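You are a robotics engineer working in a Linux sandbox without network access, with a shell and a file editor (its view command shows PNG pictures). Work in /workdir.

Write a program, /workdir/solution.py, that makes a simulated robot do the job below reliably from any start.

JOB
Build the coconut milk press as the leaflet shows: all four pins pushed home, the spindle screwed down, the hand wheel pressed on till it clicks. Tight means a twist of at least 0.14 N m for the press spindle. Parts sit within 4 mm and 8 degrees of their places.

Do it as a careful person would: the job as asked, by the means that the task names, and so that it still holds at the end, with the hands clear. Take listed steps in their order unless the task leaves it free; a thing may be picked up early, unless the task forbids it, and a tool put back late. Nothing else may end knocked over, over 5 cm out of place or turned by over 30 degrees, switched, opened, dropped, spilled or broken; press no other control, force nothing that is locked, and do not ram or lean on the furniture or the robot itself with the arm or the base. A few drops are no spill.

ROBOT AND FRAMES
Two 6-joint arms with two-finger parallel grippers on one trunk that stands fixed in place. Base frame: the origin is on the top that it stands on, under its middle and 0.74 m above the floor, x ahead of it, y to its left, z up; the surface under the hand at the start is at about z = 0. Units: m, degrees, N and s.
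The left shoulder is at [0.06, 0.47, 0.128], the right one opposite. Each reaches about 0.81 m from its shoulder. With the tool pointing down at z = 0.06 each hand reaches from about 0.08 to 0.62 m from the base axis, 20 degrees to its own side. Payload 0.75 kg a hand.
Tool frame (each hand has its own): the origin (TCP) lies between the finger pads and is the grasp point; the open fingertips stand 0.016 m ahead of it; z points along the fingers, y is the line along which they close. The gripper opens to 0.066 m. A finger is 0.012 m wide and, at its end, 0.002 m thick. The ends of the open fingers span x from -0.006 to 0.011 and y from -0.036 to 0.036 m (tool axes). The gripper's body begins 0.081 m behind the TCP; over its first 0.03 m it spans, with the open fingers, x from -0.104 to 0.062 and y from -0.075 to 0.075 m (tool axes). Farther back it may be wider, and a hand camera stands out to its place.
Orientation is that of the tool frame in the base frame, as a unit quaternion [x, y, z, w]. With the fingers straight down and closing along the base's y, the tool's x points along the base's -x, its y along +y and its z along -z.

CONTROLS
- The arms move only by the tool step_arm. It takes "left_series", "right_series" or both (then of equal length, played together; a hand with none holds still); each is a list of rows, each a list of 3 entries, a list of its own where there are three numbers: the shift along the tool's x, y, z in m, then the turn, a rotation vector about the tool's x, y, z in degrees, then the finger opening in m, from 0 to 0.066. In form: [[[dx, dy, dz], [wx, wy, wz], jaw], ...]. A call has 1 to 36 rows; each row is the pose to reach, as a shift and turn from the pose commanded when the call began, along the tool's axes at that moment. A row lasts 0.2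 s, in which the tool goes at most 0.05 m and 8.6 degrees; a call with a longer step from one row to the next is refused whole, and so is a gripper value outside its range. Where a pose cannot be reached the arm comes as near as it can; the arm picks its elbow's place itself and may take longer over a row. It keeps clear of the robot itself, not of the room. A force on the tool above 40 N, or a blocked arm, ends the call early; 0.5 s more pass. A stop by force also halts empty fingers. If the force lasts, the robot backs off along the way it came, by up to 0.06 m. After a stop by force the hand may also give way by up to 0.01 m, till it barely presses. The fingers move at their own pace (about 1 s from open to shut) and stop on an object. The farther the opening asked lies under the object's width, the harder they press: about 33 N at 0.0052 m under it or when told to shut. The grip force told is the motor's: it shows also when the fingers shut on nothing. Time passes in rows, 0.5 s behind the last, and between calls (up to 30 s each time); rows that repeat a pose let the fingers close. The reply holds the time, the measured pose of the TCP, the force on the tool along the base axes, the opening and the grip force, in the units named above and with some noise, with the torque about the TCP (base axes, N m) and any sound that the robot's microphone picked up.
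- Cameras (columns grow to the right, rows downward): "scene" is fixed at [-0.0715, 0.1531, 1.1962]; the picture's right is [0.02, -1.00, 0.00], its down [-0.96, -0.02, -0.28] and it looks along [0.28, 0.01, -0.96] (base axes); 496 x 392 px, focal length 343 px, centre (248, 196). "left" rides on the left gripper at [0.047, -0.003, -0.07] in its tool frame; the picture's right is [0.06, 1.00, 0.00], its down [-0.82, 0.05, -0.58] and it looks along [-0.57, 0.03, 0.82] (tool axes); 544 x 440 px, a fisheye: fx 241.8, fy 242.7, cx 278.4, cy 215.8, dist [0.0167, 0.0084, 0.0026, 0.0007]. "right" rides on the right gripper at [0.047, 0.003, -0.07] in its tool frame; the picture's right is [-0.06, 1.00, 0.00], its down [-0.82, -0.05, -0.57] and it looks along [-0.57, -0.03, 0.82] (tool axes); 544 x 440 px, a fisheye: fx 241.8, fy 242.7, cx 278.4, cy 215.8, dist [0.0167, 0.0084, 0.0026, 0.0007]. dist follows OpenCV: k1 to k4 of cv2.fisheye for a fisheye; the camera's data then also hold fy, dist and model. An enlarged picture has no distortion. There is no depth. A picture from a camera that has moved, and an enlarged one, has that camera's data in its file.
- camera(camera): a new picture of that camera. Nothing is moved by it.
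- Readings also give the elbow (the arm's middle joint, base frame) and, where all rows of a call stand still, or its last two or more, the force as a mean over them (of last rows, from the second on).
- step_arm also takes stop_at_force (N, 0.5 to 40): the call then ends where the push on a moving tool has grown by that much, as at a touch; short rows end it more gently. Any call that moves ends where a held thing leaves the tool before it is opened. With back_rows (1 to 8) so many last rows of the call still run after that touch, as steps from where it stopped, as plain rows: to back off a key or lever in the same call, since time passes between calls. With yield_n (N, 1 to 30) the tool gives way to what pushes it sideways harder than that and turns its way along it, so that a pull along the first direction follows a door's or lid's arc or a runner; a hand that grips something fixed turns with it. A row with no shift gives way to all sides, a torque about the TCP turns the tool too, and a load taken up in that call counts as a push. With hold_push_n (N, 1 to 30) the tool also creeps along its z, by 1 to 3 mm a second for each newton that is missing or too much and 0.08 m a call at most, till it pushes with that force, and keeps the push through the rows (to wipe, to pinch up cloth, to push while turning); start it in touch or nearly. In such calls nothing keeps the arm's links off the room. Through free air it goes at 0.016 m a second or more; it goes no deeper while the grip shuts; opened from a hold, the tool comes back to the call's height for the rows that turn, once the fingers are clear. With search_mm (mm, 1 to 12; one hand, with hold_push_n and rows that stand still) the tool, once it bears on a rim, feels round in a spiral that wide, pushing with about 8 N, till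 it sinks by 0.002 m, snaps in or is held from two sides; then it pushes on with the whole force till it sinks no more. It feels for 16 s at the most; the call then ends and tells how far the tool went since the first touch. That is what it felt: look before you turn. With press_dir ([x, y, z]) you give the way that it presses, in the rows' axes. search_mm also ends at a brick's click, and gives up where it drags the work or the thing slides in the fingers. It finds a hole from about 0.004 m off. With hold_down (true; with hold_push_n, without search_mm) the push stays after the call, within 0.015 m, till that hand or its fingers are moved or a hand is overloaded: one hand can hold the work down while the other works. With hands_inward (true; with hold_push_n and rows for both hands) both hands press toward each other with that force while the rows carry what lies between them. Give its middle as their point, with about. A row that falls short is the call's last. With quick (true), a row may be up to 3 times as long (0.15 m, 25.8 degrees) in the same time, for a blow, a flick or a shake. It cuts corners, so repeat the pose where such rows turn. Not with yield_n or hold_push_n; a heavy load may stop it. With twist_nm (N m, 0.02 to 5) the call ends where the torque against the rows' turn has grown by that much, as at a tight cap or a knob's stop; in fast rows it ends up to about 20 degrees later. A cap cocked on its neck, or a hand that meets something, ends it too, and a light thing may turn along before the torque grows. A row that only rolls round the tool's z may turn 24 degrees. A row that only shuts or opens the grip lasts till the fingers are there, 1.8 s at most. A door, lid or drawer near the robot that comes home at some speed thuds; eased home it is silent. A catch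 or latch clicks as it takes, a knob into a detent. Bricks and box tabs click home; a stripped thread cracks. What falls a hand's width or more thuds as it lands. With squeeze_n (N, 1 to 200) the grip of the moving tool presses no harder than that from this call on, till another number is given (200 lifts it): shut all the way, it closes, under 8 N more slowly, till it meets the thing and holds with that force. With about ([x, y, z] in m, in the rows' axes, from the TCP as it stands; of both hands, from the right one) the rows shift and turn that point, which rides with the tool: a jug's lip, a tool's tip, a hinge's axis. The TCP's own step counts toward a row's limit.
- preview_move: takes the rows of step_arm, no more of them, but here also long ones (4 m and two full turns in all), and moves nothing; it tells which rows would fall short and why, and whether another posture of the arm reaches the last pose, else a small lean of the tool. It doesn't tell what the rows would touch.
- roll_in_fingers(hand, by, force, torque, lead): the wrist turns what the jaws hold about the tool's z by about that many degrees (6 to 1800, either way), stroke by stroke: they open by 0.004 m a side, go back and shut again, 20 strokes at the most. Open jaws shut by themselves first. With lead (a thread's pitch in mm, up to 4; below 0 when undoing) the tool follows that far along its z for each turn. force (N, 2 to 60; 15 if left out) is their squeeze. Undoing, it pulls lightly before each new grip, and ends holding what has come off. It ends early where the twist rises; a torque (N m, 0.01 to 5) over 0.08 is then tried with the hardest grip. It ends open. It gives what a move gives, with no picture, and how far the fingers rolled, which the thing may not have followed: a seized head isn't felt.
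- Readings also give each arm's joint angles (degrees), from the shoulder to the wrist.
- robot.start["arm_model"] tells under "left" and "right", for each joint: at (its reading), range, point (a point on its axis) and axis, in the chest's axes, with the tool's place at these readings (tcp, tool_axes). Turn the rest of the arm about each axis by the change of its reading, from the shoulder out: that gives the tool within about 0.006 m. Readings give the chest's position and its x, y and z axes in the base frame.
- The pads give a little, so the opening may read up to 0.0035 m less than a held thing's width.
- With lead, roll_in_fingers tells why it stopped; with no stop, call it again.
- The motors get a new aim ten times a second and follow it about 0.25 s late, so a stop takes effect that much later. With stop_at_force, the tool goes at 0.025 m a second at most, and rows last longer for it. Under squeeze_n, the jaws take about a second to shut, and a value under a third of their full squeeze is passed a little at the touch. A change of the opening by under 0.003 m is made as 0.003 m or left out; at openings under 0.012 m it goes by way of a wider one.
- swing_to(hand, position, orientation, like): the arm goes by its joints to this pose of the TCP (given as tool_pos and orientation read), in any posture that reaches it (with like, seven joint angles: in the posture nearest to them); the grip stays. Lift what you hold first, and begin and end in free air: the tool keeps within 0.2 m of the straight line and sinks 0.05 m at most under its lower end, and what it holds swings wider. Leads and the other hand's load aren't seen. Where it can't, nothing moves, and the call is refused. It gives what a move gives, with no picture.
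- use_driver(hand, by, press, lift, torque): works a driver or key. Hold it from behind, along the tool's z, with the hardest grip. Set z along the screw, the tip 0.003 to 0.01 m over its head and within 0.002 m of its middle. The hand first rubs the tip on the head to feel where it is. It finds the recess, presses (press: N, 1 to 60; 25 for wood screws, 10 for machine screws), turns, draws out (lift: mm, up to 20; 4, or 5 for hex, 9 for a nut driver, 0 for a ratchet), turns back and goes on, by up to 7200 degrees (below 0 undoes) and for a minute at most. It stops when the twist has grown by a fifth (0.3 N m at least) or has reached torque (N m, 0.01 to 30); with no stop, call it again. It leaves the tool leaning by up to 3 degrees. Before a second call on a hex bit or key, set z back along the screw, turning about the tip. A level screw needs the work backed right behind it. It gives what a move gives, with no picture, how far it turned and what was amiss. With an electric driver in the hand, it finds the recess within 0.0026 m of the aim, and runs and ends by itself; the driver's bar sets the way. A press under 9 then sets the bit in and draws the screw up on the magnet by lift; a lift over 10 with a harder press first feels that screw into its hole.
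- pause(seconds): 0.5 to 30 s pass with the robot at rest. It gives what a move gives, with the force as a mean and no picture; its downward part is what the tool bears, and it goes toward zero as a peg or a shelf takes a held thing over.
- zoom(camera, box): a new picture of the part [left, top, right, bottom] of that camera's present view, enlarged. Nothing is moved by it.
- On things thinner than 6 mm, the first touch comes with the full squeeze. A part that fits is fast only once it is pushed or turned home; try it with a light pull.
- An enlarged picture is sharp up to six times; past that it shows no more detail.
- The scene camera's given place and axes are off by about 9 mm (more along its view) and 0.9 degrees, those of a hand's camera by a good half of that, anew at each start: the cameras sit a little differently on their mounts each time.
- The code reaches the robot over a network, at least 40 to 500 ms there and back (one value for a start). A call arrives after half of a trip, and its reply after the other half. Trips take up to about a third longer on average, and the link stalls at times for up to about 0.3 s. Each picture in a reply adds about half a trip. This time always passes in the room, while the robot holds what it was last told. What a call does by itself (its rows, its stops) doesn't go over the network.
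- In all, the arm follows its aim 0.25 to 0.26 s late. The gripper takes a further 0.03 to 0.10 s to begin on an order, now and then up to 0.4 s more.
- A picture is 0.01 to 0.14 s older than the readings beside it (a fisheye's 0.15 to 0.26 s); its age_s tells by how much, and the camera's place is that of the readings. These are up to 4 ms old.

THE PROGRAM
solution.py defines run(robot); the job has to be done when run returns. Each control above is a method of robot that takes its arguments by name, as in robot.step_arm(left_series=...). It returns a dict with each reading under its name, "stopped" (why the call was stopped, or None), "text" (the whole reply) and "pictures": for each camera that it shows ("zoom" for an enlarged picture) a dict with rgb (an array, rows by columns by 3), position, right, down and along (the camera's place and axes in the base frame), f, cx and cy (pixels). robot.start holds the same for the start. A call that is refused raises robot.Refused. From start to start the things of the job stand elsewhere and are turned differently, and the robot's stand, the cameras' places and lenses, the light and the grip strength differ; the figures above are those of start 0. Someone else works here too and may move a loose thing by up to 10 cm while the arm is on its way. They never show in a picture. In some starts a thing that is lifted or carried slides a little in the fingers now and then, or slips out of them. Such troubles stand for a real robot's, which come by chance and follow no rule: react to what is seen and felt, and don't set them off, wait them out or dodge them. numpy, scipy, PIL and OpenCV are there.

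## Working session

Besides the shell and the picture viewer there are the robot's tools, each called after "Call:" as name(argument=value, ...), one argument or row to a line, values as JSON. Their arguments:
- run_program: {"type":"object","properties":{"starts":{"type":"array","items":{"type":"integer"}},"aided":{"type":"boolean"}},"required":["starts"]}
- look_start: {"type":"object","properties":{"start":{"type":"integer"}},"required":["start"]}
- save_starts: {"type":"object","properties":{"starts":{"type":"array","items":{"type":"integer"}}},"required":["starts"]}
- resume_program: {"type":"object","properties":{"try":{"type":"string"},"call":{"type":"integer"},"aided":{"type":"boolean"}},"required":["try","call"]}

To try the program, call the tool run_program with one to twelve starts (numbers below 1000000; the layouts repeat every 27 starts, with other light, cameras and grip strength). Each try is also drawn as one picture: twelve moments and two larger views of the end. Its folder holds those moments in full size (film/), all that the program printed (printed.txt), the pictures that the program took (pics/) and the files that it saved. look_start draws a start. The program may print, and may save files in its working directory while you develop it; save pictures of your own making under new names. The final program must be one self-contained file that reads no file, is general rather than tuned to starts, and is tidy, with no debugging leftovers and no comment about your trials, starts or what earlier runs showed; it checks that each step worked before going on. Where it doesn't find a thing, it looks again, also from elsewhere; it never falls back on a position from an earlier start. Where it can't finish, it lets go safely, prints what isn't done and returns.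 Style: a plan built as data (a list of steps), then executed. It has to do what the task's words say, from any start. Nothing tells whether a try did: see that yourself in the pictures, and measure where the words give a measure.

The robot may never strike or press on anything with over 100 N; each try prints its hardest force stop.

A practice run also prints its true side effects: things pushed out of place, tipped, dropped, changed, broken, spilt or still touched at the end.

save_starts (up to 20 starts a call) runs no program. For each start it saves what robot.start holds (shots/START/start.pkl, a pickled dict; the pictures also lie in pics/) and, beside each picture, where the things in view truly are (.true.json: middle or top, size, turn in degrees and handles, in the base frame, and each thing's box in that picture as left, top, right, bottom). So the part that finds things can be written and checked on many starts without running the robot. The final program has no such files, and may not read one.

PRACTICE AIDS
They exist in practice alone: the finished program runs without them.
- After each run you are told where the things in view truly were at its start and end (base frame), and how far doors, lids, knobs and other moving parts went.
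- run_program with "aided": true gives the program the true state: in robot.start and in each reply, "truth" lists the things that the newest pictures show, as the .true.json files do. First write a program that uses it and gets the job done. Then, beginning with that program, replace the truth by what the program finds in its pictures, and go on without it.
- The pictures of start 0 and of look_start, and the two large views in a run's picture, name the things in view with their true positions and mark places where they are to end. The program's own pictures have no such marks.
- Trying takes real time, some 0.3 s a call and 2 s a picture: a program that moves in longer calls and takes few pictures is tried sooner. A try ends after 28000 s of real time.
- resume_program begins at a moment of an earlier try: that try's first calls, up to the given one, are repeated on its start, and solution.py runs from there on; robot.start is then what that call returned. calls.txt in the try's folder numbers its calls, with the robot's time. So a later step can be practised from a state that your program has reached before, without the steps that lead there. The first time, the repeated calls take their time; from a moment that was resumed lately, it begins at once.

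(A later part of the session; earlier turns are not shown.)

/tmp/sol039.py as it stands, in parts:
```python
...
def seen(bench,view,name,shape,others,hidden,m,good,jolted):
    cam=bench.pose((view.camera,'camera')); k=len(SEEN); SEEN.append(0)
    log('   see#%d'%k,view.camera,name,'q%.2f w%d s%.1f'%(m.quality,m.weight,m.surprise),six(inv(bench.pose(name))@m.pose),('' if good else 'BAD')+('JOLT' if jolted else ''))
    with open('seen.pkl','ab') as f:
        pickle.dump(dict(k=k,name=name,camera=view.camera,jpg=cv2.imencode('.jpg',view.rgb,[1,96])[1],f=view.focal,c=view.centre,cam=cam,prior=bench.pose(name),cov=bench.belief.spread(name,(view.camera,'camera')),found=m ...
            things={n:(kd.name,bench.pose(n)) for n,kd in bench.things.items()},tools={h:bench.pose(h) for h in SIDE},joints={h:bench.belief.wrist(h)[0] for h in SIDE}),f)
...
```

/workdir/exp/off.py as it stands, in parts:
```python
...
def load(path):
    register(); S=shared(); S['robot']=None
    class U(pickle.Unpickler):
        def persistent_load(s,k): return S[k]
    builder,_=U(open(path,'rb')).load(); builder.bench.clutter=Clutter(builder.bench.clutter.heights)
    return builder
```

```bash
cd /workdir; echo; cat src/*.py | awk 'length>120' | wc -l; cat src/*.py | awk 'length>125' | wc -l; ls data pics start0/pics | head -40
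```

```text
53
25
data:
base_fit.pkl
cal0.pkl
cal1.pkl
cal5.pkl
cal8.pkl
cal_e.pkl
calfit.pkl
calpar.pkl
fingers.pkl
geo0.pkl
geo1.pkl

pics:

start0/pics:
000_left.json
000_left.png
000_right.json
000_right.png
000_scene.json
000_scene.png
```

```bash
cd /workdir; echo; grep -n "" src/*.py | grep -v "# dev" | awk -F: '{l=$0; sub(/^[^:]*:[^:]*:/,"",l); if (length(l)>120) print $1":"$2": "length(l)}' | tr '\n' ' '; ls runs/039_start62/ | head -30; ls runs/039_start62/pics | head -5
```

```text
src/c_parts.py:52: 121 src/c_parts.py:54: 126 src/c_parts.py:73: 121 src/c_parts.py:82: 124 src/d_vision.py:98: 122 src/d_vision.py:101: 125 src/d_vision.py:150: 125 src/f_plan.py:27: 123 src/f_plan.py:53: 121 src/f_plan.py:103: 122 src/f_plan.py:104: 128 src/f_plan.py:140: 127 src/f_plan.py:141: 124 src/g_motion.py:98: 127 src/g_motion.py:133: 131 src/g_motion.py:232: 127 src/h_kinds.py:69: 130 src/h_kinds.py:104: 125 src/h_kinds.py:107: 131 src/h_kinds.py:112: 122 src/i_find.py:58: 134 src/i_find.py:75: 134 src/i_find.py:86: 122 src/i_find.py:94: 121 src/i_find.py:101: 121 src/i_find.py:103: 126 src/i_find.py:127: 127 src/i_find.py:129: 133 src/i_find.py:147: 124 src/i_find.py:160: 121 src/j_bench.py:65: 122 src/j_bench.py:152: 126 src/j_bench.py:157: 126 src/j_bench.py:206: 123 src/k_scout.py:60: 132 src/k_scout.py:74: 121 src/k_scout.py:86: 125 src/k_scout.py:108: 126 src/l_fit.py:22: 127 src/l_fit.py:122: 123 src/l_fit.py:126: 123 src/l_fit.py:179: 123 src/l_fit.py:371: 122 src/l_fit.py:473: 123 src/m_build.py:16: 124 src/m_build.py:79: 130 src/m_build.py:85: 130 src/m_build.py:103: 127 src/m_build.py:169: 139 src/n_run.py:23: 121 calls.txt
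chart91.png
cp_0.pkl
cp_1.pkl
cp_10.pkl
cp_11.pkl
cp_12.pkl
cp_13.pkl
cp_14.835.pkl
cp_14.pkl
cp_2.pkl
cp_3.pkl
cp_4.pkl
cp_5.pkl
cp_6.pkl
cp_7.pkl
cp_8.pkl
cp_9.pkl
film
film.png
final.jpg
log.txt
pics
printed.txt
seen.pkl
solution.py
texts.txt
view91_0.jpg
view91_1.jpg
view91_2.jpg
000_left.json
000_left.png
000_right.json
000_right.png
000_scene.json
```

View /workdir/runs/039_start66/film.png

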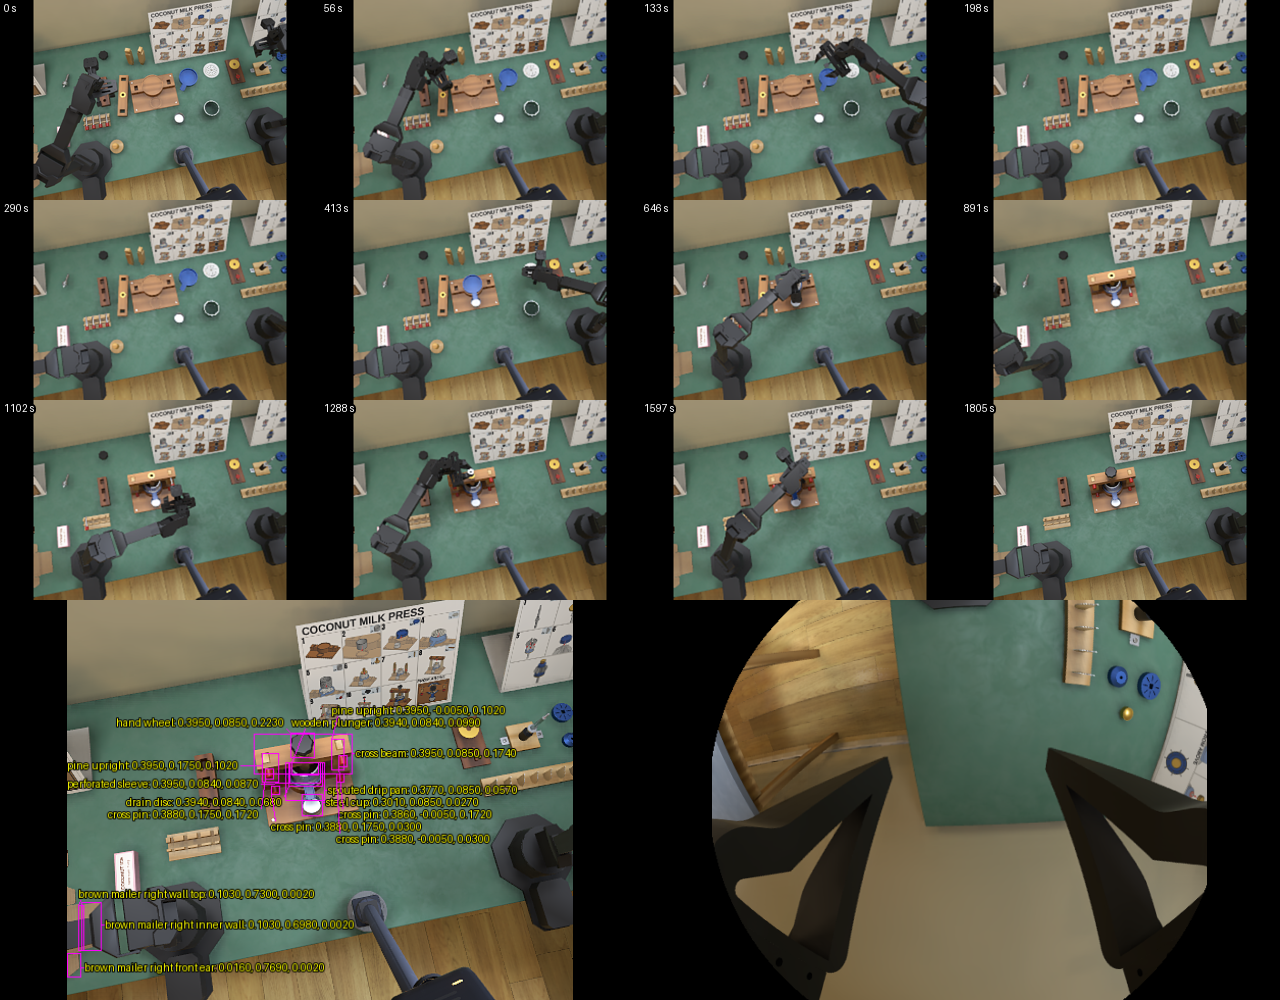

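```bash
cd /workdir && python3 - <<'E'
import pickle,cv2,numpy as np
S=[]
with open('runs/039_start62/seen.pkl','rb') as f:
    while True:
        try: S.append(pickle.load(f))
        except EOFError: break
for e in S:
    if e['name']=='leaflet': im=cv2.imdecode(e['jpg'],1)[:,:,::-1]; print(e['k'],e['camera'],im.shape); cv2.imwrite('/tmp/a.png',cv2.resize(im,None,fx=2.2,fy=2.2,interpolation=cv2.INTER_CUBIC)); break
E
```

```text
30 scene (392, 496, 3)
```

View /tmp/a.png

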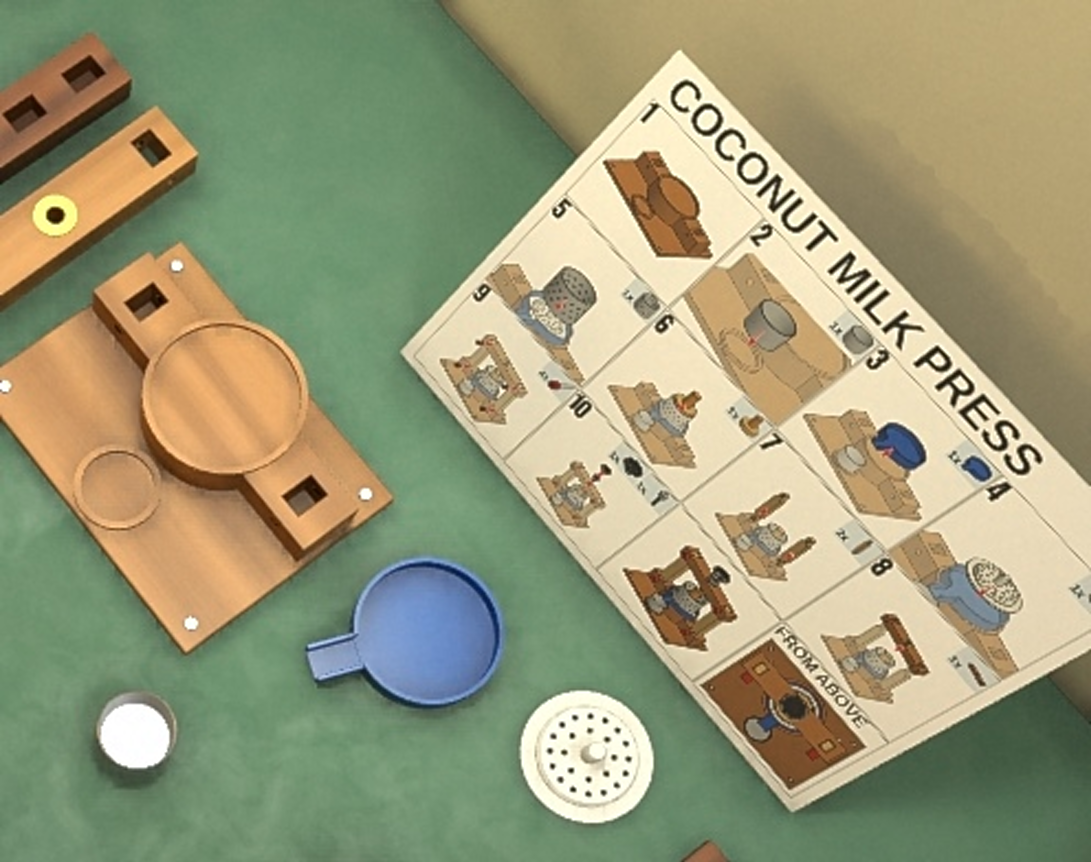

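```bash
cd /workdir && cp -r src /tmp/src_bak10 && grep -n "" src/*.py | grep -v "# dev" | awk -F: '{l=$0; sub(/^[^:]*:[^:]*:/,"",l); if (length(l)>120) print $0}'; grep -n "# dev" src/*.py | cut -c1-110
```

```text
src/c_parts.py:52:WHEEL = Shape([(BLACK, rod(13, 0, 15.6)), (BLACK, rod(25.4, 15.6, 25.8)), (BLACK, cone(25.4, 22.2, 25.8, 30))] + lobes())
src/c_parts.py:54:               [(0.5, rod(7.9, 5, 27.8).at(-55))] + [(0.5, box(x - 14.15, x + 14.15, -10.1, 10.1, 5, 27.8)) for x in (0, 55)])
src/c_parts.py:73:    return Shape([(stuff, piece.moved(shift(y=side * width / 2))) for side in FINGERS for stuff, piece in FINGERS[side]])
src/c_parts.py:82:TRUNK = Shape([(ROBOT, rod(54, 0, 125)), (ROBOT, cone(28, 28, 110, 510, -135)), (ROBOT, box(-180, -60, -70, 70, 500, 820))])
src/d_vision.py:98:        merit = size ** 2 / (size ** 2 + plain ** 2) * np.clip(0.85 + self.trust[:, None] * (1.1 * agree - 0.65), 0.05, 1)
src/d_vision.py:101:        offset = np.arange(-reach, reach + 1) + np.clip(0.5 * (before - after) / (before - 2 * middle + after - 1e-9), -1, 1)
src/d_vision.py:150:            z = z + np.linalg.solve(information + np.eye(6), ((weight * miss) @ self.jacobian + home - z)[..., None])[..., 0]
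src/f_plan.py:27:    """The room, cautiously reckoned, between the hand at these joint readings and the barred zone round its arm's foot."""
src/f_plan.py:53:    """The bench, things of known shape on it, and unknown clutter; for an arm with this mount and these joint errors."""
src/f_plan.py:103:        tools = tool_at(hand, start + (goal - start) * part + DICE.normal(size=(count, 6)) * spread * (4, 0, 0, 6, 8, 10))
src/f_plan.py:104:        inward = (shoulder(hand) - tools[:, :3, 3]) * (1, 1, 0) * DICE.uniform(-0.05, 0.25 * spread, (count, 1)).clip(None, 0.6)
src/f_plan.py:140:        cost[i] = (cramp + (tilt / 45) ** 2 + 0.5 * (q[i, 3] / 120) ** 2 + 0.3 * (q[i, 5] / 150) ** 2 + 5 * tools[i, 2, 1] ** 2
src/f_plan.py:141:                   + 2 * np.exp(-spare[i] / 7) + 2 * np.exp(-np.maximum(room, 0) / 0.007) + 5 * np.exp((22 - q[i, 2]) / 16))
src/g_motion.py:98:                self.link.call('swing_to', hand=self.hand, position=aim[:3, 3].tolist(), like=np.insert(self.q, 2, 0).tolist(),
src/g_motion.py:133:        self.follow(self.solve(np.array([frame(None, off) @ pose for off in rounds + [np.zeros(3)]])), np.r_[way * force, 0, 0, 0])
src/g_motion.py:232:        return self.zoom(camera, [corners[[0, 3], 0].max(), corners[:2, 1].max(), corners[1:3, 0].min(), corners[2:, 1].min()])
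src/h_kinds.py:69:        yaw = heading((r[0, 0] + r[1, 1], r[1, 0] - r[0, 1])) if rest[2, 2] > 0.8 else heading(pose[:2, 2]) - heading(rest[:2, 2])
src/h_kinds.py:104:         pinches(0, 18, SLIGHT[:5], [shift(y=y * MM) @ turn(EZ, 90) for y in range(-45, 46, 15)]), 50, 5, sure=0.6, heft=50),
src/h_kinds.py:107:         np.concatenate([pinches(0, 9, range(70, 146, 5), ALL_ROUND[:12], 3), pinches(0, 8, range(50, 66, 5), ALL_ROUND[:12], 5)]),
src/h_kinds.py:112:    Kind('pan', PAN, ALL_ROUND[:1], [STANDING], pinches(50.45, 19, SLIGHT, np.delete(ALL_ROUND, range(4, 9), 0)), 3.1, 7),
src/i_find.py:58:        key = (kind.name, id(rest), 8 * round((90 - angle(sight, EZ)) / 8), 15 * round(bearing / 15) % period, round(np.log2(detail)))
src/i_find.py:75:        self.bare, self.index = self.tints[..., TABLE] > 0.5, np.arange(self.covered.size, dtype=np.int32).reshape(self.covered.shape)
src/i_find.py:86:                cv2.fillConvexPoly(mask, cv2.convexHull(np.clip(self.view.project(local), -3e4, 3e4).astype(np.int32)), 1)
src/i_find.py:94:        """For each pixel of a smaller picture: the colour's slopes, the edge's slant, and whether it is open to view."""
src/i_find.py:101:            self.scaled[scale] = np.dstack([slopes, (u * u - v * v).sum(2), 2 * (u * v).sum(2), np.ones_like(u[..., 0])])
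src/i_find.py:103:        hidden = cv2.resize(cv2.dilate(self.covered, np.ones((5, 5))), features.shape[1::-1], interpolation=cv2.INTER_NEAREST)
src/i_find.py:127:        weights = np.c_[stencil.change * nx * 0.6, stencil.change * ny * 0.6, plain * (nx ** 2 - ny ** 2), plain * 2 * nx * ny]
src/i_find.py:129:        score = np.einsum('hnk,nk->h', there[..., :8], weights) / np.maximum(there[..., 8].sum(1), 0.7 * len(points)) * tint[hopeful]
src/i_find.py:147:            for yaw in np.linspace(-span / 2, span / 2, int(np.ceil(span / np.degrees(3 * detail / size))), endpoint=False):
src/i_find.py:160:        away = cv2.distanceTransform(1 - mask, cv2.DIST_L2, 3) * norm(pose[:3, 3] - self.camera[:3, 3]) / self.view.focal
src/j_bench.py:65:        return Obstacles(bodies, self.clutter, mount=self.pose((hand, 'mount')), errors=self.belief.value[hand, 'offset'])
src/j_bench.py:152:        roomy = leeway(q) > -5 and self.obstacles(hand, other_arm=False).arm_room(hand, q[None], hand_balls(OPEN))[0] > 4 * MM
src/j_bench.py:157:        q = posture(hand, frame(None, shoulder(hand) * (1, 1, 0)) @ turn(EZ, -yaw * SIDE[hand]) @ shift(0.24, 0, 0.33) @ DOWN)
src/j_bench.py:206:                apart = np.linalg.norm((postures[:, None] - np.array(used + [postures[0]])) * (2, 2, 2, 1, 1, 0.5), axis=2)
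src/k_scout.py:60:            if bench.in_view(view, name) > 0.65 and not (bench.observe(view, name, jolt) or bench.inspect(view.camera, name, jolt)):
src/k_scout.py:74:        """How much speaks against a find: earlier mistakes there, and a place among the other things far to the side."""
src/k_scout.py:86:            known = any(other is kind and kind.apart(pose, bench.pose(name)) < 0.014 for name, other in bench.things.items())
src/k_scout.py:108:        self.wanted = [name for name in self.wanted if name in self.bench.things or KINDS[name.split()[0]].grasps is not None]
src/l_fit.py:22:    def __init__(self, host, pose, depth, play, way=-EZ, lead=0.0, short=0.0, slack=3.0, force=4.0, sliding=False, secures=()):
src/l_fit.py:122:            hops.append(Hop(name, hand, spin @ kind.grasps[grasp], seat, kind.turns[like] @ inv(spin), total[like, grasp]))
src/l_fit.py:126:        """Each hand's best hop to a free spot, from where a second one leads on: now, or when things stand as imagined."""
src/l_fit.py:179:        for cost, other in sorted((min(self.ease(name, {other: shift(z=1.0)}) for name in names), other) for other in lying
src/l_fit.py:371:        """The shift that makes up for an error along the line of sight, as told by where the part met the seat's face."""
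src/l_fit.py:473:        hop = self.planner.rescue(jobs, lying) or self.planner.next_hop({name: self.way_out(name) for name in names}, seat)
src/m_build.py:16:        """Tells whether a part that may have gone `reach` mm along its axis is at its place; else it may be loose again."""
src/m_build.py:79:                arm.line(moved(turned, end - way * (left - step)), 0.004, np.r_[way, np.cross(turned[:3, :3] @ tip, way)] * force)
src/m_build.py:85:        self.belief.put(name, moved(kind.nearest(seat.home(bench), bench.pose(name)), -way * max(left, 0)), own_doubt(kind, 3, 2))
src/m_build.py:103:        hand = self.press(seat, np.array([0, 0, 30 * MM]), lambda force, left: 'snap' in link.sounds or 'click' in link.sounds)
src/m_build.py:169:            if len(heights) > 3 * 360 / (5 * len(turns)) and heights[-int(3 * 360 / (5 * len(turns))) - 1] - heights[-1] < SCREW_PITCH / 2:
src/n_run.py:23:    Step('lay the beam on the uprights', 'beam', Seat('base', at(0, 0, 158.1), depth=30, play=1.8, secures=['upright'])),
src/f_plan.py:44:        self.heights = heights  # dev
src/i_find.py:176:                    log('      find', kind.name, 'm%.2f q%.2f s%.2f t%.2f' % (merit, found.q
src/j_bench.py:93:        seen(self, view, name, shape, others, hidden, found, good, jolted)  # dev
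src/j_bench.py:116:        log('PURSUE', name, 'q%.2f' % found.quality, six(inv(self.pose(name)) @ found.pose)
src/j_bench.py:145:                log('go', hand, len(way), goal.round(), margin)  # dev
src/k_scout.py:61:                log('GONE', name)  # dev
src/k_scout.py:92:                log('FOUND', names[0], six(bench.pose(names[0])))  # dev
src/k_scout.py:131:        charted(self, finders)  # dev
src/l_fit.py:45:    log('hops', [(h.name, h.hand[0], h.seat.host, round(float(h.cost), 1), round(angle(h.grasp
src/l_fit.py:170:                        log('RESCUE', name, later)  # dev
src/l_fit.py:185:                log('CLEARING', other)  # dev
src/l_fit.py:269:        log('at grasp', six(inv(grasp) @ arm.pose))  # dev
src/l_fit.py:271:        log('gripped', arm.width, bench.link.reply[hand + '_grasp_force'])  # dev
src/l_fit.py:281:        log('in hand', six(hop.grasp @ self.belief.value[name]), arm.width)  # dev
src/l_fit.py:332:        log('     off', -off / MM, self.bench.link.reply[hop.hand + '_wrist_force'])  # dev
src/l_fit.py:347:        log('hover', aside / MM), self.depth_left(hop)  # dev
src/l_fit.py:386:            log('off centre', self.off_centre(hop.name) / MM)  # dev
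src/l_fit.py:439:        log('   offset', name, -off / MM, '%.1f deg' % gap(home, pose)[1])  # dev
src/m_build.py:29:                log('UNDONE', [step.words for step in PLAN if step.seat is seat])  # dev
src/m_build.py:53:        log('pusher', '%.1f' % best[0], best[1], way @ best[2][:3, :3])  # dev
src/m_build.py:81:                log('  press', force, (carry(arm.pose, tip) - end) / MM, bench.link.reply[ha
src/m_build.py:128:        log('spanner %.1f' % cost, hand, len(turns), 'tilt %.0f' % angle(turns[0, :3, 2], -
src/m_build.py:148:        log('stroke', degrees, self.bench.link.reply[hand + '_wrist_torque'], self.bench.li
src/n_run.py:46:            log('TROUBLE', trouble)  # dev
src/n_run.py:75:    robot = Counted(robot)  # dev
src/n_run.py:76:    builder = Builder(robot) if fresh(robot) else None  # dev: builder = Builder(robot)
src/n_run.py:77:    builder, first = resumed(robot, builder)  # dev
src/n_run.py:78:    if first >= 0 or persist(builder, builder.scout.begin, 3):  # dev: if persist(builder, bui
src/n_run.py:80:            checkpoint(builder, len(builder.done))  # dev
src/n_run.py:88:    finale(builder)  # dev
```

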